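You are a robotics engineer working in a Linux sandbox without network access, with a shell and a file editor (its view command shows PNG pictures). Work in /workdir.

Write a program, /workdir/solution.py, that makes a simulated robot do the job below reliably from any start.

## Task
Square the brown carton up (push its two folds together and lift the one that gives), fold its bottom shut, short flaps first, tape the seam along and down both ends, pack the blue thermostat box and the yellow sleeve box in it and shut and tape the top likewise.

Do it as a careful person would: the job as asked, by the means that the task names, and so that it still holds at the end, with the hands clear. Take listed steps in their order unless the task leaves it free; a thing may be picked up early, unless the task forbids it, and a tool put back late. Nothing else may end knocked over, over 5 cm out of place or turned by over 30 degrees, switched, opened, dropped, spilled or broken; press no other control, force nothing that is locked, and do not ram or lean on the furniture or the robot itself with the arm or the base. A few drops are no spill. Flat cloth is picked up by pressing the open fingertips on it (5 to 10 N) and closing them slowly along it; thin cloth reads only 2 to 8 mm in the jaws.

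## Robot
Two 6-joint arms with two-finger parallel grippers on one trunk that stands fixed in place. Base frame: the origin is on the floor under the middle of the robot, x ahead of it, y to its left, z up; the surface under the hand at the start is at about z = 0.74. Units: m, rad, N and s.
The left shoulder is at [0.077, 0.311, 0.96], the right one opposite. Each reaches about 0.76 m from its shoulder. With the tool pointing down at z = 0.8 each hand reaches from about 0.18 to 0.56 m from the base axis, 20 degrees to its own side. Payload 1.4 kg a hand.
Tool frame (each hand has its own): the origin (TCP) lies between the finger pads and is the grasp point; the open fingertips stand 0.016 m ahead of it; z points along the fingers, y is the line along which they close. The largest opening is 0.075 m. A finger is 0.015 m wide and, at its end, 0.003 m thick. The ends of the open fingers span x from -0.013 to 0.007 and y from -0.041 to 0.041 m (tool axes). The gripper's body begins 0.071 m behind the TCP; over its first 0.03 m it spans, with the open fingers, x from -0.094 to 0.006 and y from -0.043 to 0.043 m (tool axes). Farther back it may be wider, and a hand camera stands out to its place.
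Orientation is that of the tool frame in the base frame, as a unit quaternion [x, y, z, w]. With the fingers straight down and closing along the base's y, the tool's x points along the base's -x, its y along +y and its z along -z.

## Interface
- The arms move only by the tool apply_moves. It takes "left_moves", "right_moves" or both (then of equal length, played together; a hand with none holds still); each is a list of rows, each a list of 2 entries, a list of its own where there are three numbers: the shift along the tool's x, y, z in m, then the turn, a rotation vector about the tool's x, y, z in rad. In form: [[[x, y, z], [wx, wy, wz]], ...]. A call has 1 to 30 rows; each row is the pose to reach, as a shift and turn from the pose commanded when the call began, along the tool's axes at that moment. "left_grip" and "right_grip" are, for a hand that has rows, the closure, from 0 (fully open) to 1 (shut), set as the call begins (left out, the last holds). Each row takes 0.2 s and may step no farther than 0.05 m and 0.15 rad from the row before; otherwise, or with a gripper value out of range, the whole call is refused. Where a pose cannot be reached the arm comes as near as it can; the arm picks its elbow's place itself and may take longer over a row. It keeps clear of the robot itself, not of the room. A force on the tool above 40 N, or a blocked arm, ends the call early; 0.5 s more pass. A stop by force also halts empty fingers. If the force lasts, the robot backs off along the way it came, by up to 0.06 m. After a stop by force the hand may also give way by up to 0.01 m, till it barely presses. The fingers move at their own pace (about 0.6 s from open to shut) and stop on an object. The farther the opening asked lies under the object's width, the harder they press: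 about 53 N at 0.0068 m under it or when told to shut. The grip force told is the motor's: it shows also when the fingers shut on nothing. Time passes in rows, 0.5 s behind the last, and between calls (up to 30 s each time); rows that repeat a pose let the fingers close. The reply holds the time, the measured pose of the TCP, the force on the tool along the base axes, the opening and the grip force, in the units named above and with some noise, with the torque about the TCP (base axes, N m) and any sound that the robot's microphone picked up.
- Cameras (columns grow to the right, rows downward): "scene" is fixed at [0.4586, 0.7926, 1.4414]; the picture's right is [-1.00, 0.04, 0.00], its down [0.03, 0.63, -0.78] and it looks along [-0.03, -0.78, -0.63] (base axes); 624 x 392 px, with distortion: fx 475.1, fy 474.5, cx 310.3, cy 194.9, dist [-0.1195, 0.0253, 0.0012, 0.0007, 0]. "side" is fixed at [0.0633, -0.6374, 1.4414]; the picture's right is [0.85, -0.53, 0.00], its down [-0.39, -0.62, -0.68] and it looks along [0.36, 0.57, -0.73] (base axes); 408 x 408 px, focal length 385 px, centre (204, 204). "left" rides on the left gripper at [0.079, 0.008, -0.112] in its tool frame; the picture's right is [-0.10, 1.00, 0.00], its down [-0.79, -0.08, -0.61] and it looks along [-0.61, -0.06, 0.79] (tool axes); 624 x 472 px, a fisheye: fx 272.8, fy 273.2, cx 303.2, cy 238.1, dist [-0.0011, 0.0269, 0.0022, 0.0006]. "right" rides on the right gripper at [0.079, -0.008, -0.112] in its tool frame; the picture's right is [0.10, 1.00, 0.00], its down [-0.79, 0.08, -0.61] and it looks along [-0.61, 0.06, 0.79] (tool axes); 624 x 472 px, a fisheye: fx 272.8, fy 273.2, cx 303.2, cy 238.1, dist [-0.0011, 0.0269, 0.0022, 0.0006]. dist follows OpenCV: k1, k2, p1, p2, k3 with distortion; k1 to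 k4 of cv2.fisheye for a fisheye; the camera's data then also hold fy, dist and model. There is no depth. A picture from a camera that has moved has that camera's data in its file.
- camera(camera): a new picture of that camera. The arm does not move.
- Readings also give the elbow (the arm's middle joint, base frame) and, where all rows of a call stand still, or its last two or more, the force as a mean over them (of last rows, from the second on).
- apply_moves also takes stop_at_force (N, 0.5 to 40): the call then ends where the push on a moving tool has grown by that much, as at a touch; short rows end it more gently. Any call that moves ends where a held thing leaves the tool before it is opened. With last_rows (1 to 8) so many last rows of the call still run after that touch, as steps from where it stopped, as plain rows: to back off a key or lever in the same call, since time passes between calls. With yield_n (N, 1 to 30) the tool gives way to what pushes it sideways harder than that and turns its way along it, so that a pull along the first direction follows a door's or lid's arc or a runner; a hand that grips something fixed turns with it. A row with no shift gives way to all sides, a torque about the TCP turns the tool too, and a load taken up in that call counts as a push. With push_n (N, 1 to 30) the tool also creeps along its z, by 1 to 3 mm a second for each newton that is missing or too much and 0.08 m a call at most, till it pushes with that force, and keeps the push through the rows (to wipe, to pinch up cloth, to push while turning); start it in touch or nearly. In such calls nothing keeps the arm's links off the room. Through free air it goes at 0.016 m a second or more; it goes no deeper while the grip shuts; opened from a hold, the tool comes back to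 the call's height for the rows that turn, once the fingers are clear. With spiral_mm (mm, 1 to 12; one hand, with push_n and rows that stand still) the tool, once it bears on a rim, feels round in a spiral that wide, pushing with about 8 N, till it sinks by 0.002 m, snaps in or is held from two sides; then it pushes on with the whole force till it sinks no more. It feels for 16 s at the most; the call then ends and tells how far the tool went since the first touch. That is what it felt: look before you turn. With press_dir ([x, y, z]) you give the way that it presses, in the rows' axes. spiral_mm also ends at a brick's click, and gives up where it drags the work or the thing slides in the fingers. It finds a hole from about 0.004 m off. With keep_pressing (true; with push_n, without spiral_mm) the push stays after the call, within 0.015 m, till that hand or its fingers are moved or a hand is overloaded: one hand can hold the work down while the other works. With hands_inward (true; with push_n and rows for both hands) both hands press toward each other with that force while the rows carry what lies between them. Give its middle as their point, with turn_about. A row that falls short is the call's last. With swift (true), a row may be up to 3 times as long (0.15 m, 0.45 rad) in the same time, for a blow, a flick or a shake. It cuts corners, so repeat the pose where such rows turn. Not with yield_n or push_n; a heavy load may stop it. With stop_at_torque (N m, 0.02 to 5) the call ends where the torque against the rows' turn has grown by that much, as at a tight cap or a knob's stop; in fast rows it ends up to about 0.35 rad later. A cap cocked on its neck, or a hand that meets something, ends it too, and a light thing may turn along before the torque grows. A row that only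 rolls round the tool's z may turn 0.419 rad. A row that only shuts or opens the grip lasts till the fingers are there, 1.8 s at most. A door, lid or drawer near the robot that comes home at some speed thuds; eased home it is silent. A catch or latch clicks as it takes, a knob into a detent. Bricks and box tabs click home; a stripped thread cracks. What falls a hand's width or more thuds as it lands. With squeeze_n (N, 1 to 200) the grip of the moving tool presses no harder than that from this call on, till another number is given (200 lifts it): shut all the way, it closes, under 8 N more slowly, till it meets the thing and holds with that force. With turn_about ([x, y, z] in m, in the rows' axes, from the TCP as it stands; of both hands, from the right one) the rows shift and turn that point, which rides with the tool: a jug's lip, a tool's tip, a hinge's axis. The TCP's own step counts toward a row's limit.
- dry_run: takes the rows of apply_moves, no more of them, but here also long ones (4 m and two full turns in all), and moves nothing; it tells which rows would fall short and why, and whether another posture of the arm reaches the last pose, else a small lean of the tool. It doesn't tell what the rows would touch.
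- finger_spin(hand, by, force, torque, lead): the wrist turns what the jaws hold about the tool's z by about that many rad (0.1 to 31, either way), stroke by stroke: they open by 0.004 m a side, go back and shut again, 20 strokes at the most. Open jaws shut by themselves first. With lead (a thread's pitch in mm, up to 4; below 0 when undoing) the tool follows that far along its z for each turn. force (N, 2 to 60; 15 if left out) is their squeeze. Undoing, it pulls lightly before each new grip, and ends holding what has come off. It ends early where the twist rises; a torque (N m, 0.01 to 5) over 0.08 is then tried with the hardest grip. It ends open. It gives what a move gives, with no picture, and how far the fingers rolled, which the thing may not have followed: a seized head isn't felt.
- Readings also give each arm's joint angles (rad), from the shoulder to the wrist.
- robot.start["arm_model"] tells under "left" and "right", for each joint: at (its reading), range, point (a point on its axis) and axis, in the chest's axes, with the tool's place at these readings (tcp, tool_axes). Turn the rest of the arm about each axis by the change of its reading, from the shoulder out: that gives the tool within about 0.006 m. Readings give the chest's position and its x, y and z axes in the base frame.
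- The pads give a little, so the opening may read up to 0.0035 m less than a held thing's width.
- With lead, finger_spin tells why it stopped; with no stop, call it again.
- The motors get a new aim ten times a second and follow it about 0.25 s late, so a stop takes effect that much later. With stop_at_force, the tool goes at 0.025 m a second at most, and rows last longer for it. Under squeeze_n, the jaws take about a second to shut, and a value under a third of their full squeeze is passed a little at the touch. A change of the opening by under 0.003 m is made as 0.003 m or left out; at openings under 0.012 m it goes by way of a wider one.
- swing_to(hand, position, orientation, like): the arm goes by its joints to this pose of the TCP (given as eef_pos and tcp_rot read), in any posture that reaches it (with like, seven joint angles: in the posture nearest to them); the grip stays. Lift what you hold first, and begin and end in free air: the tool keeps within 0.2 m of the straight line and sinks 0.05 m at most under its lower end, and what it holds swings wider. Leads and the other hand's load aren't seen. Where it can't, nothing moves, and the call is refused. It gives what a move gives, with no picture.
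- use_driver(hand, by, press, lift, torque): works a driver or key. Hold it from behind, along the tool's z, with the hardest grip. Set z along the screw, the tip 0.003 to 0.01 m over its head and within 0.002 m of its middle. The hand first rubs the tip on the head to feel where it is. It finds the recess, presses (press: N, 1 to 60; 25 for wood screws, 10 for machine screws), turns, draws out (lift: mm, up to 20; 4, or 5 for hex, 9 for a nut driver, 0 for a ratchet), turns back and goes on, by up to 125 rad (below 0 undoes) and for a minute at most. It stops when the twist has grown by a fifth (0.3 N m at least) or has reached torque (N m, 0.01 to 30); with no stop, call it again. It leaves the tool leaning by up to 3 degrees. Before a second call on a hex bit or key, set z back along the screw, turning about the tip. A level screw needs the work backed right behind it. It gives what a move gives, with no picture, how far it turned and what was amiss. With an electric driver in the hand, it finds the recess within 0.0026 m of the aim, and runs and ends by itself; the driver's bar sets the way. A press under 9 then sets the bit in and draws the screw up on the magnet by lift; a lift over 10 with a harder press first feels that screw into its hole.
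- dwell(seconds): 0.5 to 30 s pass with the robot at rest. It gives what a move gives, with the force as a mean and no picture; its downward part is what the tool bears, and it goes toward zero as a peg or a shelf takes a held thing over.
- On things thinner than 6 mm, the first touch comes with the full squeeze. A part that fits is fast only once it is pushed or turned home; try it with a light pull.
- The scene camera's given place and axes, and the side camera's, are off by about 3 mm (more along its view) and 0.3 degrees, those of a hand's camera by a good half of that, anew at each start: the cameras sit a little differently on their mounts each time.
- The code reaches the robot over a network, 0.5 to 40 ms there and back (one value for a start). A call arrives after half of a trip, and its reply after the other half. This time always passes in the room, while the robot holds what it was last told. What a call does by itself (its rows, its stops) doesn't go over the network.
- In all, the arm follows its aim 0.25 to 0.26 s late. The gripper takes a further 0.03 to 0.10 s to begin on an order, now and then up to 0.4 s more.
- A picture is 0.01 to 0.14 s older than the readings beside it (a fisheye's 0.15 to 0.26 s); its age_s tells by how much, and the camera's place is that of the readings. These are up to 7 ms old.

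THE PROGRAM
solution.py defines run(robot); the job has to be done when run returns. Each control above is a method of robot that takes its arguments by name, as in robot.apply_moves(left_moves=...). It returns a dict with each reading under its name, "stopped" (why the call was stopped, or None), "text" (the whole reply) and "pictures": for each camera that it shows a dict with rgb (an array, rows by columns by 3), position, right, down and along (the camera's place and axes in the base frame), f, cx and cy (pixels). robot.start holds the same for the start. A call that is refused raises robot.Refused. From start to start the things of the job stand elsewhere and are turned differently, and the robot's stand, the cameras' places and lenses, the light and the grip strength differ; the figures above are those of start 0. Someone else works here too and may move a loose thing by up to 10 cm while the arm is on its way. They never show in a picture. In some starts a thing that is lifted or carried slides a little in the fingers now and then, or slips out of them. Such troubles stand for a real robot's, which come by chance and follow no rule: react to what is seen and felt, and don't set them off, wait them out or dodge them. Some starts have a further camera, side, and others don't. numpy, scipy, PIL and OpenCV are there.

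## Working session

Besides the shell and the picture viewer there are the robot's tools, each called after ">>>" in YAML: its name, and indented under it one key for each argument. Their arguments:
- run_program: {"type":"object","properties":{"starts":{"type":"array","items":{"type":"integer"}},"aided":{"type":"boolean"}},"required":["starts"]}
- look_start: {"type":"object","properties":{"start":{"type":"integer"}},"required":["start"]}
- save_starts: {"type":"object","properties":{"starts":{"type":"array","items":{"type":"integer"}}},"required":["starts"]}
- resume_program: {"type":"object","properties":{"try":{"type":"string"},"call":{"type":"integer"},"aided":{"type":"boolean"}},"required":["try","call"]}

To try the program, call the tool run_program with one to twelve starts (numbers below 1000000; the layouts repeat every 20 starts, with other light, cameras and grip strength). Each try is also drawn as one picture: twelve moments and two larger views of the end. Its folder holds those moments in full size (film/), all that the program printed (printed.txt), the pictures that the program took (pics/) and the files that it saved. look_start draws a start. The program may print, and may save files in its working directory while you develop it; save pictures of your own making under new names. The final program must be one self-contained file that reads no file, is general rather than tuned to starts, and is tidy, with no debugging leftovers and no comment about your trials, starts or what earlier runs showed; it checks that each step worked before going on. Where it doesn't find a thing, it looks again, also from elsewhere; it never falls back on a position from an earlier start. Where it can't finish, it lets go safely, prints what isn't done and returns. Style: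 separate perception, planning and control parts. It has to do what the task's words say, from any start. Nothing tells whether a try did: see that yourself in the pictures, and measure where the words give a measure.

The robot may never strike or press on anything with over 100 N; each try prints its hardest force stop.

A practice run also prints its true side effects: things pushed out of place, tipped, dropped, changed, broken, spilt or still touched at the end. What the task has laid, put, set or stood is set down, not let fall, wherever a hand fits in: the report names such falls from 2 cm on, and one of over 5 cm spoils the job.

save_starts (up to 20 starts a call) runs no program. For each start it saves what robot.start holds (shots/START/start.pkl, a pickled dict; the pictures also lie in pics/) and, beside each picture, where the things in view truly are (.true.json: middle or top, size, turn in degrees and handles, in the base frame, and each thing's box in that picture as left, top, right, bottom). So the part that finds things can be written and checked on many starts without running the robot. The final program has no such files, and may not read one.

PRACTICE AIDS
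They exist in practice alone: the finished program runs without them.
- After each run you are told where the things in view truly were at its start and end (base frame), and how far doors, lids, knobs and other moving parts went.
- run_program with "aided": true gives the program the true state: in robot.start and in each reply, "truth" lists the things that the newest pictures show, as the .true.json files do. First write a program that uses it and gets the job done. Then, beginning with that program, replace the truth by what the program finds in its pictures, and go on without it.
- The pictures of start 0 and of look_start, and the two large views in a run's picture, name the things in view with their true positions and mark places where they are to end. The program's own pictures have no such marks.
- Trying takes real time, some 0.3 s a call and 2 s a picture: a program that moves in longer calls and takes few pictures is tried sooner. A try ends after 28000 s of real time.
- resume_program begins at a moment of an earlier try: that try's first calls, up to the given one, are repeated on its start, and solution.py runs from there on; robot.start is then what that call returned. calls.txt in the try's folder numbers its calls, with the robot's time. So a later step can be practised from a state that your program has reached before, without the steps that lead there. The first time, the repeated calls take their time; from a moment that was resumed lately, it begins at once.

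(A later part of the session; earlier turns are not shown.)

>>> run_program:
  starts: [2000,2001,2002,2003,2004,2005,2006,2007,2008,2009,2010,2011]

```text
start 2000: the program ran to its end; ended at 781 s after 391 calls; force stops 0; side effects: none; picture: runs/093_start2000/film.png
truly, at the start (base frame, m): brown carton middle [0.388, -0.127, 0.742], turned -91.0 degrees; blue thermostat box middle [0.464, 0.097, 0.76], turned -64.0 degrees; brown carton inside top [0.344, -0.127, 0.818], turned -91.0 degrees; yellow sleeve box middle [0.576, 0.274, 0.76], turned 14.0 degrees; brown carton left bottom flap middle [0.304, -0.096, 0.748], turned to 0.0 degrees (shut 90.0, open 0.0); brown carton front bottom flap middle [0.3, -0.126, 0.742], turned to 0.0 degrees (shut 90.0, open 0.0); brown carton back bottom flap middle [0.298, -0.276, 0.751], turned to 0.0 degrees (shut 90.0, open 0.0); brown carton left wall middle [0.389, -0.097, 0.748], turned to 2.0 degrees (shut 90.0, open 0.0); brown carton back wall middle [0.387, -0.277, 0.751], turned to 178.0 degrees (shut 90.0, open 0.0); brown carton right wall middle [0.387, -0.308, 0.744], turned to 2.0 degrees (shut 90.0, open 0.0); brown carton left top flap middle [0.474, -0.098, 0.748], turned to 0.0 degrees (shut 90.0, open 0.0); brown carton front top flap middle [0.477, -0.128, 0.742], turned to 0.0 degrees (shut 90.0, open 0.0); brown carton back top flap middle [0.476, -0.278, 0.751], turned to 0.0 degrees (shut 90.0, open 0.0)
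truly, at the end (base frame, m): brown carton middle [0.448, -0.056, 0.792], turned -54.0 degrees; red tape gun middle [0.493, -0.592, 0.769], turned 22.0 degrees; brown carton right top flap middle [0.426, -0.157, 0.839], turned to 90.0 degrees (shut 90.0, open 0.0); brown carton back wall middle [0.324, -0.147, 0.792], turned to 90.4 degrees (shut 90.0, open 0.0); brown carton back top flap middle [0.355, -0.124, 0.843], turned to 90.3 degrees (shut 90.0, open 0.0); brown carton right wall middle [0.448, -0.188, 0.792], turned to 89.6 degrees (shut 90.0, open 0.0); brown carton back bottom flap middle [0.355, -0.124, 0.742], turned to 90.0 degrees (shut 90.0, open 0.0); brown carton front top flap middle [0.417, -0.078, 0.843], turned to 90.3 degrees (shut 90.0, open 0.0)
truly, parts that move: brown carton left bottom flap turns from 90 (shut) to 0 (open) degrees: 0 at the start, 0 to 101.7 on the way, 89.7 at the end; brown carton front bottom flap turns from 90 (shut) to 0 (open) degrees: 0 at the start, -1.5 to 90.3 on the way, 90 at the end; brown carton back bottom flap turns from 90 (shut) to 0 (open) degrees: 0 at the start, -23.9 to 90.3 on the way, 90 at the end; brown carton left wall turns from 90 (shut) to 0 (open) degrees: 2 at the start, 2 to 131.7 on the way, 89.6 at the end; brown carton back wall turns from 90 (shut) to 0 (open) degrees: 178 at the start, 48.3 to 178 on the way, 90.4 at the end; brown carton right wall turns from 90 (shut) to 0 (open) degrees: 2 at the start, 2 to 131.7 on the way, 89.6 at the end; brown carton left top flap turns from 90 (shut) to 0 (open) degrees: 0 at the start, -1.2 to 98 on the way, 90 at the end; brown carton front top flap turns from 90 (shut) to 0 (open) degrees: 0 at the start, -20.9 to 90.3 on the way, 90.3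 at the end

start 2001: the program ran to its end; ended at 799 s after 415 calls; force stops 0; side effects: none; picture: runs/093_start2001/film.png
truly, at the start (base frame, m): brown carton middle [0.388, -0.181, 0.742], turned -112.0 degrees; blue thermostat box middle [0.28, 0.009, 0.76], turned 9.0 degrees; brown carton inside top [0.347, -0.165, 0.818], turned -112.0 degrees; yellow sleeve box middle [0.542, 0.053, 0.76], turned -23.0 degrees; brown carton front bottom flap middle [0.306, -0.148, 0.742], turned to 0.0 degrees (shut 90.0, open 0.0); brown carton left bottom flap middle [0.32, -0.122, 0.748], turned to 0.0 degrees (shut 90.0, open 0.0); brown carton left wall middle [0.399, -0.153, 0.748], turned to 2.0 degrees (shut 90.0, open 0.0); brown carton back bottom flap middle [0.25, -0.288, 0.751], turned to 0.0 degrees (shut 90.0, open 0.0); brown carton back wall middle [0.333, -0.32, 0.751], turned to 178.0 degrees (shut 90.0, open 0.0); brown carton right bottom flap middle [0.243, -0.317, 0.744], turned to -0.0 degrees (shut 90.0, open 0.0); brown carton right wall middle [0.322, -0.349, 0.744], turned to 2.0 degrees (shut 90.0, open 0.0); brown carton left top flap middle [0.478, -0.184, 0.748], turned to 0.0 degrees (shut 90.0, open 0.0); brown carton front top flap middle [0.471, -0.214, 0.742], turned to 0.0 degrees (shut 90.0, open 0.0); brown carton back top flap middle [0.415, -0.353, 0.751], turned to 0.0 degrees (shut 90.0, open 0.0); brown carton right top flap middle [0.401, -0.38, 0.744], turned to -0.0 degrees (shut 90.0, open 0.0); leaflet middle [0.713, -0.307, 0.873], turned -95.0 degrees
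truly, at the end (base frame, m): brown carton middle [0.45, -0.06, 0.792], turned -57.0 degrees; red tape gun middle [0.433, -0.623, 0.769], turned -1.0 degrees; brown carton right top flap middle [0.423, -0.16, 0.839], turned to 89.8 degrees (shut 90.0, open 0.0); brown carton right wall middle [0.444, -0.192, 0.792], turned to 89.6 degrees (shut 90.0, open 0.0); brown carton back wall middle [0.322, -0.145, 0.792], turned to 90.4 degrees (shut 90.0, open 0.0); brown carton back top flap middle [0.354, -0.124, 0.843], turned to 90.1 degrees (shut 90.0, open 0.0); brown carton back bottom flap middle [0.354, -0.124, 0.742], turned to 90.0 degrees (shut 90.0, open 0.0); brown carton front top flap middle [0.418, -0.081, 0.843], turned to 90.1 degrees (shut 90.0, open 0.0)
truly, parts that move: brown carton front bottom flap turns from 90 (shut) to 0 (open) degrees: 0 at the start, -0.8 to 90.3 on the way, 90 at the end; brown carton left bottom flap turns from 90 (shut) to 0 (open) degrees: 0 at the start, 0 to 103.7 on the way, 89.7 at the end; brown carton left wall turns from 90 (shut) to 0 (open) degrees: 2 at the start, 2 to 131.5 on the way, 89.6 at the end; brown carton back bottom flap turns from 90 (shut) to 0 (open) degrees: 0 at the start, -24.7 to 90.3 on the way, 90 at the end; brown carton back wall turns from 90 (shut) to 0 (open) degrees: 178 at the start, 48.5 to 178 on the way, 90.4 at the end; brown carton right bottom flap turns from 90 (shut) to 0 (open) degrees: -0 at the start, -1.4 to 100.6 on the way, 89.7 at the end; brown carton right wall turns from 90 (shut) to 0 (open) degrees: 2 at the start, 2 to 131.5 on the way, 89.6 at the end; brown carton left top flap turns from 90 (shut) to 0 (open) degrees: 0 at the start, -1.4 to 98 on the way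, 89.8 at the end

start 2002: the program ran to its end; ended at 796 s after 398 calls; force stops 0; side effects: none; picture: runs/093_start2002/film.png
truly, at the start (base frame, m): brown carton middle [0.476, -0.274, 0.742], turned -94.0 degrees; blue thermostat box middle [0.399, -0.067, 0.76], turned 34.0 degrees; brown carton inside top [0.432, -0.271, 0.818], turned -94.0 degrees; yellow sleeve box middle [0.58, 0.017, 0.76], turned 80.0 degrees; brown carton back bottom flap middle [0.378, -0.418, 0.751], turned to 0.0 degrees (shut 90.0, open 0.0); brown carton front bottom flap middle [0.387, -0.268, 0.742], turned to 0.0 degrees (shut 90.0, open 0.0); brown carton left bottom flap middle [0.393, -0.239, 0.748], turned to 0.0 degrees (shut 90.0, open 0.0); brown carton back wall middle [0.466, -0.424, 0.751], turned to 178.0 degrees (shut 90.0, open 0.0); brown carton left wall middle [0.478, -0.244, 0.748], turned to 2.0 degrees (shut 90.0, open 0.0); brown carton back top flap middle [0.555, -0.429, 0.751], turned to 0.0 degrees (shut 90.0, open 0.0); brown carton front top flap middle [0.565, -0.28, 0.742], turned to 0.0 degrees (shut 90.0, open 0.0); brown carton left top flap middle [0.563, -0.249, 0.748], turned to 0.0 degrees (shut 90.0, open 0.0); red tape gun middle [0.491, -0.677, 0.769], turned 15.0 degrees
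truly, at the end (base frame, m): brown carton middle [0.45, -0.083, 0.792], turned -57.0 degrees; brown carton right top flap middle [0.423, -0.182, 0.839], turned to 90.0 degrees (shut 90.0, open 0.0); brown carton back top flap middle [0.354, -0.146, 0.843], turned to 90.3 degrees (shut 90.0, open 0.0); brown carton back wall middle [0.322, -0.167, 0.792], turned to 90.4 degrees (shut 90.0, open 0.0); brown carton right wall middle [0.444, -0.214, 0.792], turned to 89.6 degrees (shut 90.0, open 0.0); red tape gun middle [0.49, -0.677, 0.769], turned 14.0 degrees; brown carton back bottom flap middle [0.354, -0.146, 0.742], turned to 90.0 degrees (shut 90.0, open 0.0); brown carton front top flap middle [0.418, -0.103, 0.843], turned to 90.3 degrees (shut 90.0, open 0.0); brown carton left top flap middle [0.349, -0.067, 0.839], turned to 90.0 degrees (shut 90.0, open 0.0)
truly, parts that move: brown carton back bottom flap turns from 90 (shut) to 0 (open) degrees: 0 at the start, -24.2 to 90.3 on the way, 90 at the end; brown carton front bottom flap turns from 90 (shut) to 0 (open) degrees: 0 at the start, 0 to 90.3 on the way, 90 at the end; brown carton left bottom flap turns from 90 (shut) to 0 (open) degrees: 0 at the start, 0 to 104.3 on the way, 89.7 at the end; brown carton back wall turns from 90 (shut) to 0 (open) degrees: 178 at the start, 46.9 to 178 on the way, 90.4 at the end; brown carton left wall turns from 90 (shut) to 0 (open) degrees: 2 at the start, 2 to 133.1 on the way, 89.6 at the end; brown carton back top flap turns from 90 (shut) to 0 (open) degrees: 0 at the start, 0 to 90.3 on the way, 90.3 at the end; brown carton front top flap turns from 90 (shut) to 0 (open) degrees: 0 at the start, -22.2 to 90.3 on the way, 90.3 at the end; brown carton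 left top flap turns from 90 (shut) to 0 (open) degrees: 0 at the start, -1.4 to 98.3 on the way, 90 at the end

start 2003: the program ran to its end; ended at 796 s after 403 calls; force stops 0; side effects: none; picture: runs/093_start2003/film.png
truly, at the start (base frame, m): brown carton middle [0.402, -0.27, 0.742], turned -87.0 degrees; blue thermostat box middle [0.558, -0.058, 0.76], turned -14.0 degrees; brown carton inside top [0.358, -0.273, 0.818], turned -87.0 degrees; yellow sleeve box middle [0.393, -0.032, 0.76], turned 112.0 degrees; brown carton back bottom flap middle [0.322, -0.425, 0.751], turned to 0.0 degrees (shut 90.0, open 0.0); brown carton back wall middle [0.411, -0.42, 0.751], turned to 178.0 degrees (shut 90.0, open 0.0); brown carton front bottom flap middle [0.314, -0.275, 0.742], turned to 0.0 degrees (shut 90.0, open 0.0); brown carton left bottom flap middle [0.316, -0.245, 0.748], turned to 0.0 degrees (shut 90.0, open 0.0); brown carton right wall middle [0.413, -0.45, 0.744], turned to 2.0 degrees (shut 90.0, open 0.0); brown carton left wall middle [0.401, -0.24, 0.748], turned to 2.0 degrees (shut 90.0, open 0.0); brown carton back top flap middle [0.5, -0.415, 0.751], turned to 0.0 degrees (shut 90.0, open 0.0); brown carton front top flap middle [0.491, -0.265, 0.742], turned to 0.0 degrees (shut 90.0, open 0.0); brown carton left top flap middle [0.486, -0.235, 0.748], turned to 0.0 degrees (shut 90.0, open 0.0); red tape gun middle [0.501, -0.716, 0.769], turned -1.0 degrees
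truly, at the end (base frame, m): brown carton middle [0.452, -0.055, 0.792], turned -54.0 degrees; brown carton right top flap middle [0.431, -0.157, 0.839], turned to 90.0 degrees (shut 90.0, open 0.0); brown carton back wall middle [0.329, -0.146, 0.792], turned to 90.4 degrees (shut 90.0, open 0.0); brown carton back top flap middle [0.36, -0.124, 0.843], turned to 90.3 degrees (shut 90.0, open 0.0); brown carton right wall middle [0.453, -0.187, 0.792], turned to 89.6 degrees (shut 90.0, open 0.0); red tape gun middle [0.502, -0.717, 0.769], turned 0.0 degrees; brown carton back bottom flap middle [0.359, -0.124, 0.742], turned to 90.0 degrees (shut 90.0, open 0.0); brown carton front top flap middle [0.422, -0.078, 0.843], turned to 90.3 degrees (shut 90.0, open 0.0)
truly, parts that move: brown carton back bottom flap turns from 90 (shut) to 0 (open) degrees: 0 at the start, -24.2 to 90.3 on the way, 90 at the end; brown carton back wall turns from 90 (shut) to 0 (open) degrees: 178 at the start, 47.6 to 178 on the way, 90.4 at the end; brown carton front bottom flap turns from 90 (shut) to 0 (open) degrees: 0 at the start, 0 to 90.3 on the way, 90 at the end; brown carton left bottom flap turns from 90 (shut) to 0 (open) degrees: 0 at the start, 0 to 104 on the way, 89.7 at the end; brown carton right wall turns from 90 (shut) to 0 (open) degrees: 2 at the start, 2 to 132.4 on the way, 89.6 at the end; brown carton left wall turns from 90 (shut) to 0 (open) degrees: 2 at the start, 2 to 132.4 on the way, 89.6 at the end; brown carton back top flap turns from 90 (shut) to 0 (open) degrees: 0 at the start, 0 to 90.3 on the way, 90.3 at the end; brown carton front top flap turns from 90 (shut) to 0 (open) degrees: 0 at the start, -21.5 to 90.3 on the way, 90.3 at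 the end

start 2004: the program ran to its end; ended at 840 s after 436 calls; force stops 0; side effects: none; picture: runs/093_start2004/film.png
truly, at the start (base frame, m): brown carton middle [0.314, -0.172, 0.742], turned -84.0 degrees; blue thermostat box middle [0.305, 0.028, 0.76], turned -161.0 degrees; brown carton inside top [0.27, -0.177, 0.818], turned -84.0 degrees; yellow sleeve box middle [0.371, 0.174, 0.76], turned 172.0 degrees; brown carton left wall middle [0.311, -0.142, 0.748], turned to 2.0 degrees (shut 90.0, open 0.0); brown carton left bottom flap middle [0.227, -0.151, 0.748], turned to 0.0 degrees (shut 90.0, open 0.0); brown carton front bottom flap middle [0.226, -0.181, 0.742], turned to 0.0 degrees (shut 90.0, open 0.0); brown carton left top flap middle [0.396, -0.133, 0.748], turned to 0.0 degrees (shut 90.0, open 0.0); brown carton front top flap middle [0.403, -0.163, 0.742], turned to 0.0 degrees (shut 90.0, open 0.0); brown carton back wall middle [0.33, -0.321, 0.751], turned to 178.0 degrees (shut 90.0, open 0.0); brown carton back bottom flap middle [0.241, -0.33, 0.751], turned to 0.0 degrees (shut 90.0, open 0.0); brown carton back top flap middle [0.418, -0.312, 0.751], turned to 0.0 degrees (shut 90.0, open 0.0); brown carton right wall middle [0.333, -0.351, 0.744], turned to 2.0 degrees (shut 90.0, open 0.0); brown carton right bottom flap middle [0.248, -0.36, 0.744], turned to -0.0 degrees (shut 90.0, open 0.0); leaflet middle [0.586, -0.114, 0.873], turned -89.0 degrees
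truly, at the end (base frame, m): brown carton middle [0.418, -0.101, 0.792], turned -54.0 degrees; red tape gun middle [0.371, -0.59, 0.769], turned -11.0 degrees; brown carton right top flap middle [0.396, -0.202, 0.839], turned to 89.9 degrees (shut 90.0, open 0.0); brown carton back top flap middle [0.325, -0.17, 0.843], turned to 90.2 degrees (shut 90.0, open 0.0); brown carton back wall middle [0.294, -0.192, 0.792], turned to 90.5 degrees (shut 90.0, open 0.0); brown carton right wall middle [0.418, -0.233, 0.792], turned to 89.5 degrees (shut 90.0, open 0.0); brown carton front top flap middle [0.387, -0.124, 0.843], turned to 89.8 degrees (shut 90.0, open 0.0); brown carton left top flap middle [0.316, -0.091, 0.839], turned to 89.9 degrees (shut 90.0, open 0.0)
truly, parts that move: brown carton left wall turns from 90 (shut) to 0 (open) degrees: 2 at the start, 2 to 131.7 on the way, 89.5 at the end; brown carton left bottom flap turns from 90 (shut) to 0 (open) degrees: 0 at the start, -2.9 to 100.9 on the way, 89.7 at the end; brown carton front bottom flap turns from 90 (shut) to 0 (open) degrees: 0 at the start, -1.5 to 90.3 on the way, 90 at the end; brown carton left top flap turns from 90 (shut) to 0 (open) degrees: 0 at the start, -1.2 to 97.8 on the way, 89.9 at the end; brown carton front top flap turns from 90 (shut) to 0 (open) degrees: 0 at the start, -20 to 89.8 on the way, 89.8 at the end; brown carton back wall turns from 90 (shut) to 0 (open) degrees: 178 at the start, 48.3 to 178 on the way, 90.5 at the end; brown carton back bottom flap turns from 90 (shut) to 0 (open) degrees: 0 at the start, -22.8 to 90.3 on the way, 90 at the end; brown carton back top flap turns from 90 (shut) to 0 (open) degrees: 0 at the start, 0 to 90.3 on the way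, 90.2 at the end

start 2005: the program ran to its end; ended at 758 s after 377 calls; force stops 0; side effects: none; picture: runs/093_start2005/film.png
truly, at the start (base frame, m): brown carton middle [0.305, -0.254, 0.742], turned -86.0 degrees; blue thermostat box middle [0.45, -0.064, 0.76], turned 109.0 degrees; brown carton inside top [0.261, -0.257, 0.818], turned -86.0 degrees; yellow sleeve box middle [0.444, 0.124, 0.76], turned 3.0 degrees; brown carton left wall middle [0.303, -0.224, 0.748], turned to 2.0 degrees (shut 90.0, open 0.0); brown carton left bottom flap middle [0.218, -0.23, 0.748], turned to 0.0 degrees (shut 90.0, open 0.0); brown carton left top flap middle [0.388, -0.217, 0.748], turned to 0.0 degrees (shut 90.0, open 0.0); brown carton front bottom flap middle [0.217, -0.26, 0.742], turned to 0.0 degrees (shut 90.0, open 0.0); brown carton front top flap middle [0.394, -0.247, 0.742], turned to 0.0 degrees (shut 90.0, open 0.0); brown carton back wall middle [0.316, -0.403, 0.751], turned to 178.0 degrees (shut 90.0, open 0.0); brown carton back bottom flap middle [0.228, -0.41, 0.751], turned to 0.0 degrees (shut 90.0, open 0.0); brown carton back top flap middle [0.405, -0.397, 0.751], turned to 0.0 degrees (shut 90.0, open 0.0); brown carton right wall middle [0.318, -0.433, 0.744], turned to 2.0 degrees (shut 90.0, open 0.0); brown carton right bottom flap middle [0.234, -0.439, 0.744], turned to -0.0 degrees (shut 90.0, open 0.0); brown carton right top flap middle [0.403, -0.427, 0.744], turned to -0.0 degrees (shut 90.0, open 0.0); leaflet middle [0.653, -0.277, 0.873], turned -96.0 degrees
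truly, at the end (base frame, m): brown carton middle [0.451, -0.062, 0.792], turned -54.0 degrees; red tape gun middle [0.37, -0.631, 0.769], turned 20.0 degrees; brown carton right top flap middle [0.429, -0.163, 0.839], turned to 90.0 degrees (shut 90.0, open 0.0); brown carton back wall middle [0.327, -0.153, 0.792], turned to 90.4 degrees (shut 90.0, open 0.0); brown carton back top flap middle [0.358, -0.131, 0.843], turned to 90.3 degrees (shut 90.0, open 0.0); brown carton right wall middle [0.451, -0.194, 0.792], turned to 89.6 degrees (shut 90.0, open 0.0); brown carton front top flap middle [0.42, -0.085, 0.843], turned to 90.3 degrees (shut 90.0, open 0.0)
truly, parts that move: brown carton left wall turns from 90 (shut) to 0 (open) degrees: 2 at the start, 2 to 130.8 on the way, 89.6 at the end; brown carton left bottom flap turns from 90 (shut) to 0 (open) degrees: 0 at the start, 0 to 100.3 on the way, 89.7 at the end; brown carton left top flap turns from 90 (shut) to 0 (open) degrees: 0 at the start, -1.3 to 97.8 on the way, 90 at the end; brown carton front bottom flap turns from 90 (shut) to 0 (open) degrees: 0 at the start, -1.5 to 90.1 on the way, 90 at the end; brown carton front top flap turns from 90 (shut) to 0 (open) degrees: 0 at the start, -24.6 to 90.3 on the way, 90.3 at the end; brown carton back wall turns from 90 (shut) to 0 (open) degrees: 178 at the start, 49.2 to 178 on the way, 90.4 at the end; brown carton back bottom flap turns from 90 (shut) to 0 (open) degrees: 0 at the start, -22 to 90 on the way, 90 at the end; brown carton back top flap turns from 90 (shut) to 0 (open) degrees: 0 at the start, -0.2 to 90.3 on the way, 90.3 at the end

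start 2006: the program ran to its end; ended at 808 s after 410 calls; force stops 0; side effects: none; picture: runs/093_start2006/film.png
truly, at the start (base frame, m): brown carton middle [0.445, -0.155, 0.742], turned -90.0 degrees; blue thermostat box middle [0.519, 0.013, 0.76], turned -16.0 degrees; brown carton inside top [0.4, -0.155, 0.818], turned -90.0 degrees; yellow sleeve box middle [0.487, 0.176, 0.76], turned 1.0 degrees; brown carton left bottom flap middle [0.36, -0.125, 0.748], turned to 0.0 degrees (shut 90.0, open 0.0); brown carton front bottom flap middle [0.356, -0.155, 0.742], turned to 0.0 degrees (shut 90.0, open 0.0); brown carton left wall middle [0.445, -0.125, 0.748], turned to 2.0 degrees (shut 90.0, open 0.0); brown carton back bottom flap middle [0.356, -0.305, 0.751], turned to 0.0 degrees (shut 90.0, open 0.0); brown carton back wall middle [0.445, -0.305, 0.751], turned to 178.0 degrees (shut 90.0, open 0.0); brown carton left top flap middle [0.53, -0.125, 0.748], turned to 0.0 degrees (shut 90.0, open 0.0); brown carton front top flap middle [0.534, -0.155, 0.742], turned to 0.0 degrees (shut 90.0, open 0.0); brown carton back top flap middle [0.534, -0.305, 0.751], turned to 0.0 degrees (shut 90.0, open 0.0)
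truly, at the end (base frame, m): brown carton middle [0.452, -0.057, 0.792], turned -57.0 degrees; red tape gun middle [0.482, -0.594, 0.769], turned 10.0 degrees; brown carton right top flap middle [0.425, -0.157, 0.839], turned to 89.9 degrees (shut 90.0, open 0.0); brown carton back wall middle [0.324, -0.142, 0.792], turned to 90.4 degrees (shut 90.0, open 0.0); brown carton right wall middle [0.446, -0.189, 0.792], turned to 89.6 degrees (shut 90.0, open 0.0); brown carton back top flap middle [0.356, -0.121, 0.843], turned to 90.2 degrees (shut 90.0, open 0.0); brown carton back bottom flap middle [0.356, -0.121, 0.742], turned to 90.0 degrees (shut 90.0, open 0.0); brown carton front top flap middle [0.42, -0.078, 0.843], turned to 90.3 degrees (shut 90.0, open 0.0)
truly, parts that move: brown carton left bottom flap turns from 90 (shut) to 0 (open) degrees: 0 at the start, 0 to 102.8 on the way, 89.7 at the end; brown carton front bottom flap turns from 90 (shut) to 0 (open) degrees: 0 at the start, -0.7 to 90.3 on the way, 90 at the end; brown carton left wall turns from 90 (shut) to 0 (open) degrees: 2 at the start, 2 to 131 on the way, 89.6 at the end; brown carton back bottom flap turns from 90 (shut) to 0 (open) degrees: 0 at the start, -22.9 to 90.3 on the way, 90 at the end; brown carton back wall turns from 90 (shut) to 0 (open) degrees: 178 at the start, 49 to 178 on the way, 90.4 at the end; brown carton left top flap turns from 90 (shut) to 0 (open) degrees: 0 at the start, -1.4 to 98.1 on the way, 89.9 at the end; brown carton front top flap turns from 90 (shut) to 0 (open) degrees: 0 at the start, -19.1 to 90.3 on the way, 90.3 at the end; brown carton back top flap turns from 90 (shut) to 0 (open) degrees: 0 at the start, -0.3 to 90.3 on the way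, 90.2 at the end

start 2007: the program ran to its end; ended at 854 s after 441 calls; force stops 0; side effects: none; picture: runs/093_start2007/film.png
truly, at the start (base frame, m): brown carton middle [0.381, -0.248, 0.742], turned -60.0 degrees; blue thermostat box middle [0.63, -0.067, 0.76], turned -34.0 degrees; brown carton inside top [0.342, -0.271, 0.818], turned -60.0 degrees; yellow sleeve box middle [0.441, -0.027, 0.76], turned 6.0 degrees; brown carton left bottom flap middle [0.292, -0.265, 0.748], turned to 0.0 degrees (shut 90.0, open 0.0); brown carton front bottom flap middle [0.304, -0.293, 0.742], turned to 0.0 degrees (shut 90.0, open 0.0); brown carton left wall middle [0.365, -0.222, 0.748], turned to 2.0 degrees (shut 90.0, open 0.0); brown carton back bottom flap middle [0.379, -0.423, 0.751], turned to 0.0 degrees (shut 90.0, open 0.0); brown carton back wall middle [0.456, -0.378, 0.751], turned to 178.0 degrees (shut 90.0, open 0.0); brown carton left top flap middle [0.439, -0.18, 0.748], turned to 0.0 degrees (shut 90.0, open 0.0); brown carton right bottom flap middle [0.397, -0.447, 0.744], turned to -0.0 degrees (shut 90.0, open 0.0); brown carton front top flap middle [0.457, -0.204, 0.742], turned to 0.0 degrees (shut 90.0, open 0.0); brown carton back top flap middle [0.533, -0.334, 0.751], turned to 0.0 degrees (shut 90.0, open 0.0)
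truly, at the end (base frame, m): brown carton middle [0.446, -0.056, 0.792], turned -54.0 degrees; brown carton right top flap middle [0.423, -0.157, 0.839], turned to 90.0 degrees (shut 90.0, open 0.0); brown carton back wall middle [0.321, -0.146, 0.792], turned to 90.4 degrees (shut 90.0, open 0.0); brown carton back top flap middle [0.352, -0.124, 0.843], turned to 90.3 degrees (shut 90.0, open 0.0); brown carton right wall middle [0.446, -0.188, 0.792], turned to 89.6 degrees (shut 90.0, open 0.0); red tape gun middle [0.511, -0.67, 0.769], turned 19.0 degrees; brown carton back bottom flap middle [0.352, -0.124, 0.742], turned to 90.0 degrees (shut 90.0, open 0.0); brown carton front top flap middle [0.415, -0.078, 0.843], turned to 90.3 degrees (shut 90.0, open 0.0)
truly, parts that move: brown carton left bottom flap turns from 90 (shut) to 0 (open) degrees: 0 at the start, 0 to 104.2 on the way, 89.7 at the end; brown carton front bottom flap turns from 90 (shut) to 0 (open) degrees: 0 at the start, -1.5 to 90.3 on the way, 90 at the end; brown carton left wall turns from 90 (shut) to 0 (open) degrees: 2 at the start, 2 to 132.4 on the way, 89.6 at the end; brown carton back bottom flap turns from 90 (shut) to 0 (open) degrees: 0 at the start, -23.4 to 90.3 on the way, 90 at the end; brown carton back wall turns from 90 (shut) to 0 (open) degrees: 178 at the start, 47.6 to 178 on the way, 90.4 at the end; brown carton left top flap turns from 90 (shut) to 0 (open) degrees: 0 at the start, -1.3 to 98.1 on the way, 90 at the end; brown carton right bottom flap turns from 90 (shut) to 0 (open) degrees: -0 at the start, -2.3 to 100.3 on the way, 89.7 at the end; brown carton front top flap turns from 90 (shut) to 0 (open) degrees: 0 at the start, -26.5 to 90.3 on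 the way, 90.3 at the end

start 2008: the program ran to its end; ended at 832 s after 419 calls; force stops 0; side effects: none; picture: runs/093_start2008/film.png
truly, at the start (base frame, m): brown carton middle [0.483, -0.261, 0.742], turned -85.0 degrees; blue thermostat box middle [0.458, -0.029, 0.76], turned -123.0 degrees; brown carton inside top [0.438, -0.265, 0.818], turned -85.0 degrees; yellow sleeve box middle [0.642, -0.093, 0.76], turned -179.0 degrees; brown carton left bottom flap middle [0.396, -0.238, 0.748], turned to 0.0 degrees (shut 90.0, open 0.0); brown carton front bottom flap middle [0.394, -0.268, 0.742], turned to 0.0 degrees (shut 90.0, open 0.0); brown carton left wall middle [0.48, -0.231, 0.748], turned to 2.0 degrees (shut 90.0, open 0.0); brown carton back bottom flap middle [0.406, -0.418, 0.751], turned to 0.0 degrees (shut 90.0, open 0.0); brown carton right bottom flap middle [0.412, -0.447, 0.744], turned to -0.0 degrees (shut 90.0, open 0.0); brown carton back wall middle [0.495, -0.411, 0.751], turned to 178.0 degrees (shut 90.0, open 0.0); brown carton left top flap middle [0.565, -0.225, 0.748], turned to 0.0 degrees (shut 90.0, open 0.0); brown carton front top flap middle [0.571, -0.254, 0.742], turned to 0.0 degrees (shut 90.0, open 0.0); brown carton right wall middle [0.497, -0.441, 0.744], turned to 2.0 degrees (shut 90.0, open 0.0); brown carton back top flap middle [0.583, -0.404, 0.751], turned to 0.0 degrees (shut 90.0, open 0.0)
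truly, at the end (base frame, m): brown carton middle [0.453, -0.056, 0.792], turned -53.0 degrees; brown carton right top flap middle [0.432, -0.158, 0.839], turned to 89.9 degrees (shut 90.0, open 0.0); brown carton back wall middle [0.33, -0.148, 0.792], turned to 90.4 degrees (shut 90.0, open 0.0); brown carton back top flap middle [0.361, -0.126, 0.843], turned to 90.2 degrees (shut 90.0, open 0.0); brown carton right wall middle [0.455, -0.188, 0.792], turned to 89.6 degrees (shut 90.0, open 0.0); red tape gun middle [0.53, -0.645, 0.769], turned -11.0 degrees; brown carton back bottom flap middle [0.361, -0.126, 0.742], turned to 90.0 degrees (shut 90.0, open 0.0); brown carton front top flap middle [0.422, -0.079, 0.843], turned to 90.2 degrees (shut 90.0, open 0.0)
truly, parts that move: brown carton left bottom flap turns from 90 (shut) to 0 (open) degrees: 0 at the start, 0 to 103.3 on the way, 89.7 at the end; brown carton front bottom flap turns from 90 (shut) to 0 (open) degrees: 0 at the start, -0.7 to 90.3 on the way, 90 at the end; brown carton left wall turns from 90 (shut) to 0 (open) degrees: 2 at the start, 2 to 132.8 on the way, 89.6 at the end; brown carton back bottom flap turns from 90 (shut) to 0 (open) degrees: 0 at the start, -24.3 to 90.3 on the way, 90 at the end; brown carton right bottom flap turns from 90 (shut) to 0 (open) degrees: -0 at the start, -0.9 to 98.6 on the way, 89.7 at the end; brown carton back wall turns from 90 (shut) to 0 (open) degrees: 178 at the start, 47.2 to 178 on the way, 90.4 at the end; brown carton left top flap turns from 90 (shut) to 0 (open) degrees: 0 at the start, -0.8 to 98.2 on the way, 89.9 at the end; brown carton front top flap turns from 90 (shut) to 0 (open) degrees: 0 at the start, -19.2 to 90.2 on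 the way, 90.2 at the end

start 2009: the program ran to its end; ended at 792 s after 405 calls; force stops 0; side effects: none; picture: runs/093_start2009/film.png
truly, at the start (base frame, m): blue thermostat box middle [0.429, 0.009, 0.76], turned -180.0 degrees; brown carton inside top [0.4, -0.155, 0.818], turned -90.0 degrees; yellow sleeve box middle [0.477, 0.167, 0.76], turned 83.0 degrees; brown carton back bottom flap middle [0.356, -0.305, 0.751], turned to 0.0 degrees (shut 90.0, open 0.0); brown carton front bottom flap middle [0.356, -0.155, 0.742], turned to 0.0 degrees (shut 90.0, open 0.0); brown carton left bottom flap middle [0.36, -0.125, 0.748], turned to 0.0 degrees (shut 90.0, open 0.0); brown carton back wall middle [0.445, -0.305, 0.751], turned to 178.0 degrees (shut 90.0, open 0.0); brown carton left wall middle [0.445, -0.125, 0.748], turned to 2.0 degrees (shut 90.0, open 0.0); brown carton back top flap middle [0.534, -0.305, 0.751], turned to 0.0 degrees (shut 90.0, open 0.0); brown carton front top flap middle [0.534, -0.155, 0.742], turned to 0.0 degrees (shut 90.0, open 0.0); brown carton left top flap middle [0.53, -0.125, 0.748], turned to 0.0 degrees (shut 90.0, open 0.0)
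truly, at the end (base frame, m): brown carton middle [0.453, -0.058, 0.792], turned -54.0 degrees; red tape gun middle [0.484, -0.595, 0.769], turned 10.0 degrees; brown carton right top flap middle [0.432, -0.159, 0.839], turned to 89.8 degrees (shut 90.0, open 0.0); brown carton back wall middle [0.33, -0.149, 0.792], turned to 90.4 degrees (shut 90.0, open 0.0); brown carton back top flap middle [0.361, -0.126, 0.843], turned to 90.1 degrees (shut 90.0, open 0.0); brown carton right wall middle [0.454, -0.19, 0.792], turned to 89.6 degrees (shut 90.0, open 0.0); brown carton back bottom flap middle [0.361, -0.126, 0.742], turned to 90.0 degrees (shut 90.0, open 0.0); brown carton front top flap middle [0.423, -0.08, 0.843], turned to 90.1 degrees (shut 90.0, open 0.0)
truly, parts that move: brown carton back bottom flap turns from 90 (shut) to 0 (open) degrees: 0 at the start, -23 to 90.3 on the way, 90 at the end; brown carton front bottom flap turns from 90 (shut) to 0 (open) degrees: 0 at the start, -1.3 to 90.3 on the way, 90 at the end; brown carton left bottom flap turns from 90 (shut) to 0 (open) degrees: 0 at the start, 0 to 104.1 on the way, 89.7 at the end; brown carton back wall turns from 90 (shut) to 0 (open) degrees: 178 at the start, 48.2 to 178 on the way, 90.4 at the end; brown carton left wall turns from 90 (shut) to 0 (open) degrees: 2 at the start, 2 to 131.8 on the way, 89.6 at the end; brown carton back top flap turns from 90 (shut) to 0 (open) degrees: 0 at the start, 0 to 90.1 on the way, 90.1 at the end; brown carton front top flap turns from 90 (shut) to 0 (open) degrees: 0 at the start, -21.9 to 90.1 on the way, 90.1 at the end; brown carton left top flap turns from 90 (shut) to 0 (open) degrees: 0 at the start, -1.4 to 98 on the way, 89.8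 at the end

start 2010: the program ran to its end; ended at 819 s after 419 calls; force stops 0; side effects: none; picture: runs/093_start2010/film.png
truly, at the start (base frame, m): brown carton middle [0.343, -0.192, 0.742], turned -74.0 degrees; blue thermostat box middle [0.449, 0.044, 0.76], turned -178.0 degrees; brown carton inside top [0.3, -0.204, 0.818], turned -74.0 degrees; yellow sleeve box middle [0.391, 0.171, 0.76], turned 54.0 degrees; brown carton back wall middle [0.383, -0.337, 0.751], turned to 178.0 degrees (shut 90.0, open 0.0); brown carton back bottom flap middle [0.298, -0.36, 0.751], turned to 0.0 degrees (shut 90.0, open 0.0); brown carton left wall middle [0.335, -0.163, 0.748], turned to 2.0 degrees (shut 90.0, open 0.0); brown carton front bottom flap middle [0.257, -0.216, 0.742], turned to 0.0 degrees (shut 90.0, open 0.0); brown carton back top flap middle [0.469, -0.313, 0.751], turned to 0.0 degrees (shut 90.0, open 0.0); brown carton left bottom flap middle [0.253, -0.186, 0.748], turned to 0.0 degrees (shut 90.0, open 0.0); brown carton front top flap middle [0.428, -0.168, 0.742], turned to 0.0 degrees (shut 90.0, open 0.0); brown carton left top flap middle [0.417, -0.14, 0.748], turned to 0.0 degrees (shut 90.0, open 0.0); red tape gun middle [0.386, -0.523, 0.769], turned 19.0 degrees; leaflet middle [0.71, -0.196, 0.873], turned -93.0 degrees
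truly, at the end (base frame, m): brown carton middle [0.451, -0.057, 0.792], turned -54.0 degrees; red tape gun middle [0.385, -0.525, 0.769], turned 19.0 degrees; brown carton right top flap middle [0.43, -0.158, 0.839], turned to 90.0 degrees (shut 90.0, open 0.0); brown carton back wall middle [0.328, -0.148, 0.792], turned to 90.5 degrees (shut 90.0, open 0.0); brown carton back top flap middle [0.358, -0.126, 0.843], turned to 90.3 degrees (shut 90.0, open 0.0); brown carton right wall middle [0.452, -0.189, 0.792], turned to 89.5 degrees (shut 90.0, open 0.0); brown carton back bottom flap middle [0.358, -0.126, 0.742], turned to 90.0 degrees (shut 90.0, open 0.0); brown carton front top flap middle [0.42, -0.079, 0.843], turned to 90.3 degrees (shut 90.0, open 0.0)
truly, parts that move: brown carton back wall turns from 90 (shut) to 0 (open) degrees: 178 at the start, 49.3 to 178 on the way, 90.5 at the end; brown carton back bottom flap turns from 90 (shut) to 0 (open) degrees: 0 at the start, -22.7 to 90.1 on the way, 90 at the end; brown carton left wall turns from 90 (shut) to 0 (open) degrees: 2 at the start, 2 to 130.7 on the way, 89.5 at the end; brown carton front bottom flap turns from 90 (shut) to 0 (open) degrees: 0 at the start, -1.5 to 90.1 on the way, 90 at the end; brown carton back top flap turns from 90 (shut) to 0 (open) degrees: 0 at the start, 0 to 90.3 on the way, 90.3 at the end; brown carton left bottom flap turns from 90 (shut) to 0 (open) degrees: 0 at the start, 0 to 100.1 on the way, 89.7 at the end; brown carton front top flap turns from 90 (shut) to 0 (open) degrees: 0 at the start, -23 to 90.3 on the way, 90.3 at the end; brown carton left top flap turns from 90 (shut) to 0 (open) degrees: 0 at the start, -1.5 to 98.1 on the way,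 90 at the end

start 2011: the program ran to its end; ended at 813 s after 411 calls; force stops 0; side effects: none; picture: runs/093_start2011/film.png
truly, at the start (base frame, m): brown carton middle [0.465, -0.143, 0.742], turned -101.0 degrees; blue thermostat box middle [0.558, 0.046, 0.76], turned -148.0 degrees; brown carton inside top [0.422, -0.134, 0.818], turned -101.0 degrees; yellow sleeve box middle [0.498, 0.218, 0.76], turned 41.0 degrees; red tape gun middle [0.434, -0.591, 0.769], turned 10.0 degrees; brown carton right bottom flap middle [0.348, -0.303, 0.744], turned to -0.0 degrees (shut 90.0, open 0.0); brown carton right wall middle [0.431, -0.32, 0.744], turned to 2.0 degrees (shut 90.0, open 0.0); brown carton back bottom flap middle [0.35, -0.273, 0.751], turned to 0.0 degrees (shut 90.0, open 0.0); brown carton back wall middle [0.437, -0.29, 0.751], turned to 178.0 degrees (shut 90.0, open 0.0); brown carton right top flap middle [0.515, -0.335, 0.744], turned to -0.0 degrees (shut 90.0, open 0.0); brown carton back top flap middle [0.524, -0.307, 0.751], turned to 0.0 degrees (shut 90.0, open 0.0)
truly, at the end (base frame, m): brown carton middle [0.452, -0.056, 0.792], turned -57.0 degrees; red tape gun middle [0.432, -0.595, 0.769], turned 12.0 degrees; brown carton right top flap middle [0.424, -0.156, 0.839], turned to 90.0 degrees (shut 90.0, open 0.0); brown carton right wall middle [0.445, -0.188, 0.792], turned to 89.6 degrees (shut 90.0, open 0.0); brown carton back top flap middle [0.355, -0.119, 0.843], turned to 90.3 degrees (shut 90.0, open 0.0); brown carton back wall middle [0.323, -0.14, 0.792], turned to 90.4 degrees (shut 90.0, open 0.0); brown carton back bottom flap middle [0.355, -0.119, 0.742], turned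 to 90.0 degrees (shut 90.0, open 0.0); brown carton front top flap middle [0.42, -0.077, 0.843], turned to 90.3 degrees (shut 90.0, open 0.0)
truly, parts that move: brown carton right bottom flap turns from 90 (shut) to 0 (open) degrees: -0 at the start, -1.5 to 97.4 on the way, 89.7 at the end; brown carton right wall turns from 90 (shut) to 0 (open) degrees: 2 at the start, 2 to 132.2 on the way, 89.6 at the end; brown carton back bottom flap turns from 90 (shut) to 0 (open) degrees: 0 at the start, -24.3 to 90.3 on the way, 90 at the end; brown carton back wall turns from 90 (shut) to 0 (open) degrees: 178 at the start, 47.8 to 178 on the way, 90.4 at the end; brown carton right top flap turns from 90 (shut) to 0 (open) degrees: -0 at the start, -0 to 96 on the way, 90 at the end; brown carton back top flap turns from 90 (shut) to 0 (open) degrees: 0 at the start, 0 to 90.3 on the way, 90.3 at the end; brown carton front bottom flap turns from 90 (shut) to 0 (open) degrees: 0 at the start, 0 to 90.1 on the way, 90 at the end; brown carton left wall turns from 90 (shut) to 0 (open) degrees: 2 at the start, 2 to 132.2 on the way, 89.6 at the end
```

```bash
cd /workdir; wc -c runs/093*/printed.txt; ls runs/093_start2000; cat dev/tp dev/ends; dev/ends runs/093*; head -5 runs/093_start2000/calls.txt | cut -c1-200
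```

```text
0 runs/093_start2000/printed.txt
0 runs/093_start2001/printed.txt
0 runs/093_start2002/printed.txt
0 runs/093_start2003/printed.txt
0 runs/093_start2004/printed.txt
0 runs/093_start2005/printed.txt
0 runs/093_start2006/printed.txt
0 runs/093_start2007/printed.txt
0 runs/093_start2008/printed.txt
0 runs/093_start2009/printed.txt
0 runs/093_start2010/printed.txt
0 runs/093_start2011/printed.txt
0 total
calls.txt
film
film.png
pics
printed.txt
solution.py
#!/usr/bin/env python3
# tp RUNDIR... -> v/a.png : the pictures of the tape checks, one row per try
import sys, glob, os, cv2, numpy as np
rows = []
def crop(f, w=230, h=190, scene=False):
    im = cv2.imread(f); b, g, r = np.log(np.moveaxis(cv2.GaussianBlur(im, (0, 0), 1).astype(float), -1, 0) + 4)
    warm = r - b; warm -= np.median(warm); green = g - (r + b) / 2; green -= np.median(green)
    m = ((warm > .27) & (np.abs(green - .045) < .14)).astype(np.uint8)
    if scene: m[:60] = 0; m[:, :150] = 0; m[:, 480:] = 0
    m = cv2.morphologyEx(m, cv2.MORPH_OPEN, np.ones((9, 9)))
    n, lab, st, cen = cv2.connectedComponentsWithStats(m)
    if n < 2: return cv2.resize(im, (w, h))
    k = 1 + np.argmax(st[1:, 4] / (1 + (np.linalg.norm(cen[1:] - [im.shape[1] / 2, im.shape[0] * .38], axis=1) / 90) ** 2)); x, y, W, H = st[k, :4]
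    s = max(W / w, H / h) * 1.15
    return cv2.warpAffine(im, np.array([[1 / s, 0, w / 2 - (x + W / 2) / s], [0, 1 / s, h / 2 - (y + H / 2) / s]]), (w, h), flags=cv2.INTER_CUBIC)
for d in sys.argv[1:]:
    d = d if os.path.isdir(d) else '/workdir/runs/' + d
    P = sorted((int(os.path.basename(f).split('_')[0]), os.path.basename(f).split('_')[1][:-4], f) for f in glob.glob(d + '/pics/*.png'))
    hits = [(a, b, c) for a, b, c in zip(P, P[1:], P[2:]) if (a[1], b[1], c[1]) == ('left', 'right', 'scene') and 1 < b[0] - a[0] < 6 and c[0] == b[0] + 1 and a[0] > 120]
    print(d, [h[0][0] for h in hits])
    groups = []
    for h in hits:
        if not groups or h[0][0] - groups[-1][0][0] > 14: groups.append(h)
    if len(groups) > 2: k = int(np.argmax(np.diff([g[0][0] for g in groups]))); groups = [groups[k], groups[-1]]
    ims = [crop(p[2], scene=p[1] == 'scene') for h in groups for p in h]
    ims += [np.zeros((190, 230, 3), np.uint8)] * (6 - len(ims))
    row = np.hstack(ims); cv2.putText(row, d.split('start')[-1], (3, 16), 0, .55, (0, 0, 255), 2); rows.append(row)
cv2.imwrite('/workdir/v/a.png', np.vstack(rows))
#!/usr/bin/env python3
# ends RUNDIR... -> v/a.png : last film frame of each try
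import sys, glob, cv2, numpy as np
ims = []
for d in sys.argv[1:]:
    im = cv2.imread(sorted(glob.glob(d + '/film/*.png'))[-1]); im = cv2.resize(im, (400, int(400 * im.shape[0] / im.shape[1])), interpolation=cv2.INTER_AREA)
    im = cv2.resize(im, (400, 260)); cv2.putText(im, d.split('start')[-1], (3, 16), 0, .55, (0, 0, 255), 2); ims.append(im)
ims += [ims[0] * 0] * (-len(ims) % 4)
cv2.imwrite('/workdir/v/a.png', np.vstack([np.hstack(ims[i:i + 4]) for i in range(0, len(ims), 4)]))
1 0.1 s camera
2 0.1 s camera
3 0.3 s camera
4 0.4 s camera
5 2.2 s apply_moves
```

View /workdir/v/a.png

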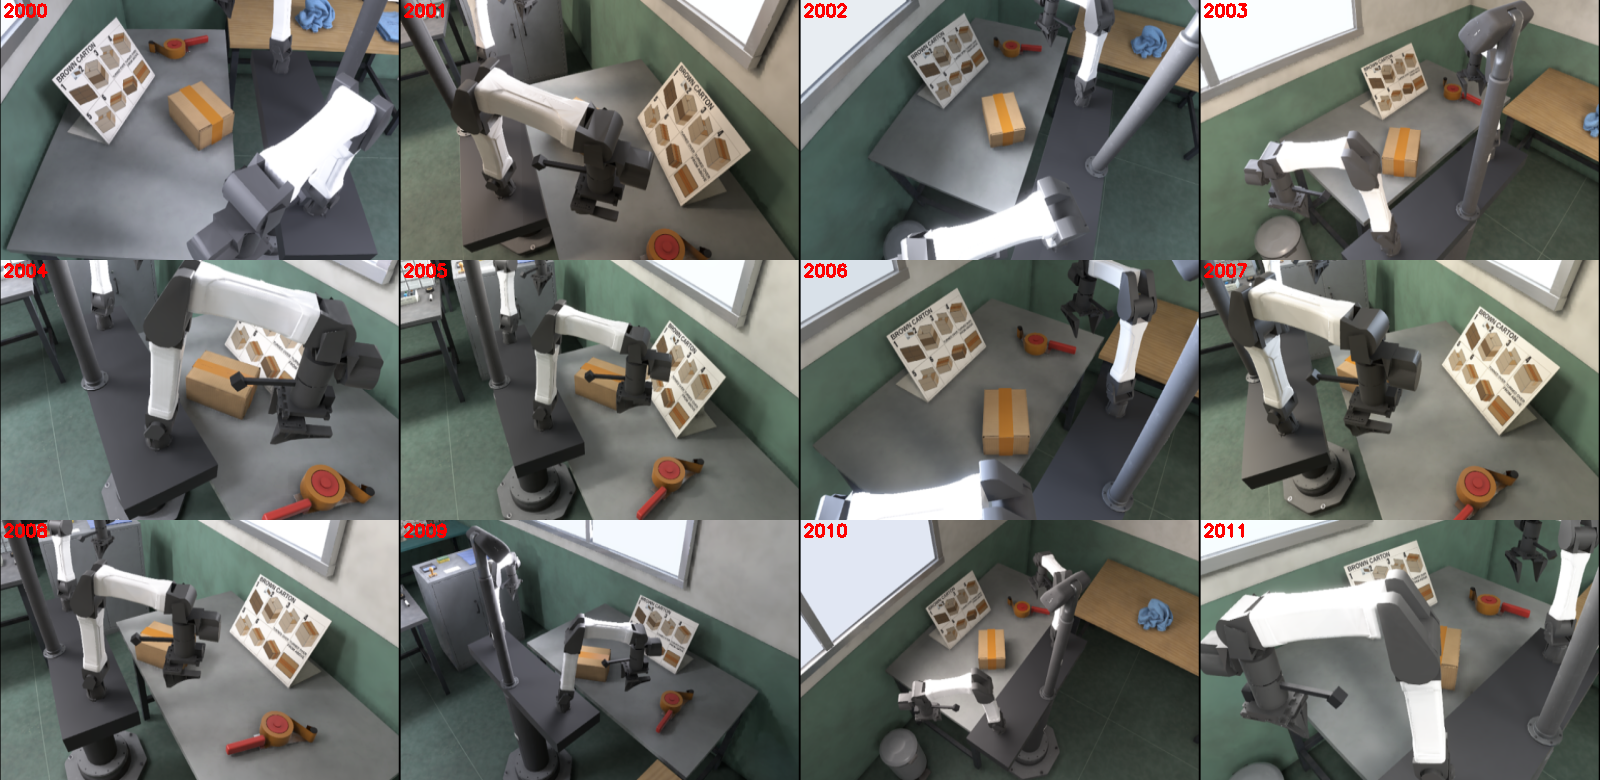

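```bash
cd /workdir && dev/tp runs/093_start200[0-5] && cp v/a.png v/b.png && dev/tp runs/093_start200[6-9] runs/093_start201*
```

```text
runs/093_start2000 [259, 413]
runs/093_start2001 [260, 266, 419, 425]
runs/093_start2002 [263, 416, 422]
runs/093_start2003 [261, 414]
runs/093_start2004 [288, 442]
runs/093_start2005 [249, 402]
runs/093_start2006 [262, 415, 421]
runs/093_start2007 [285, 291, 443, 449]
runs/093_start2008 [276, 429]
runs/093_start2009 [260, 413]
runs/093_start2010 [275, 428]
runs/093_start2011 [261, 416, 422]
```

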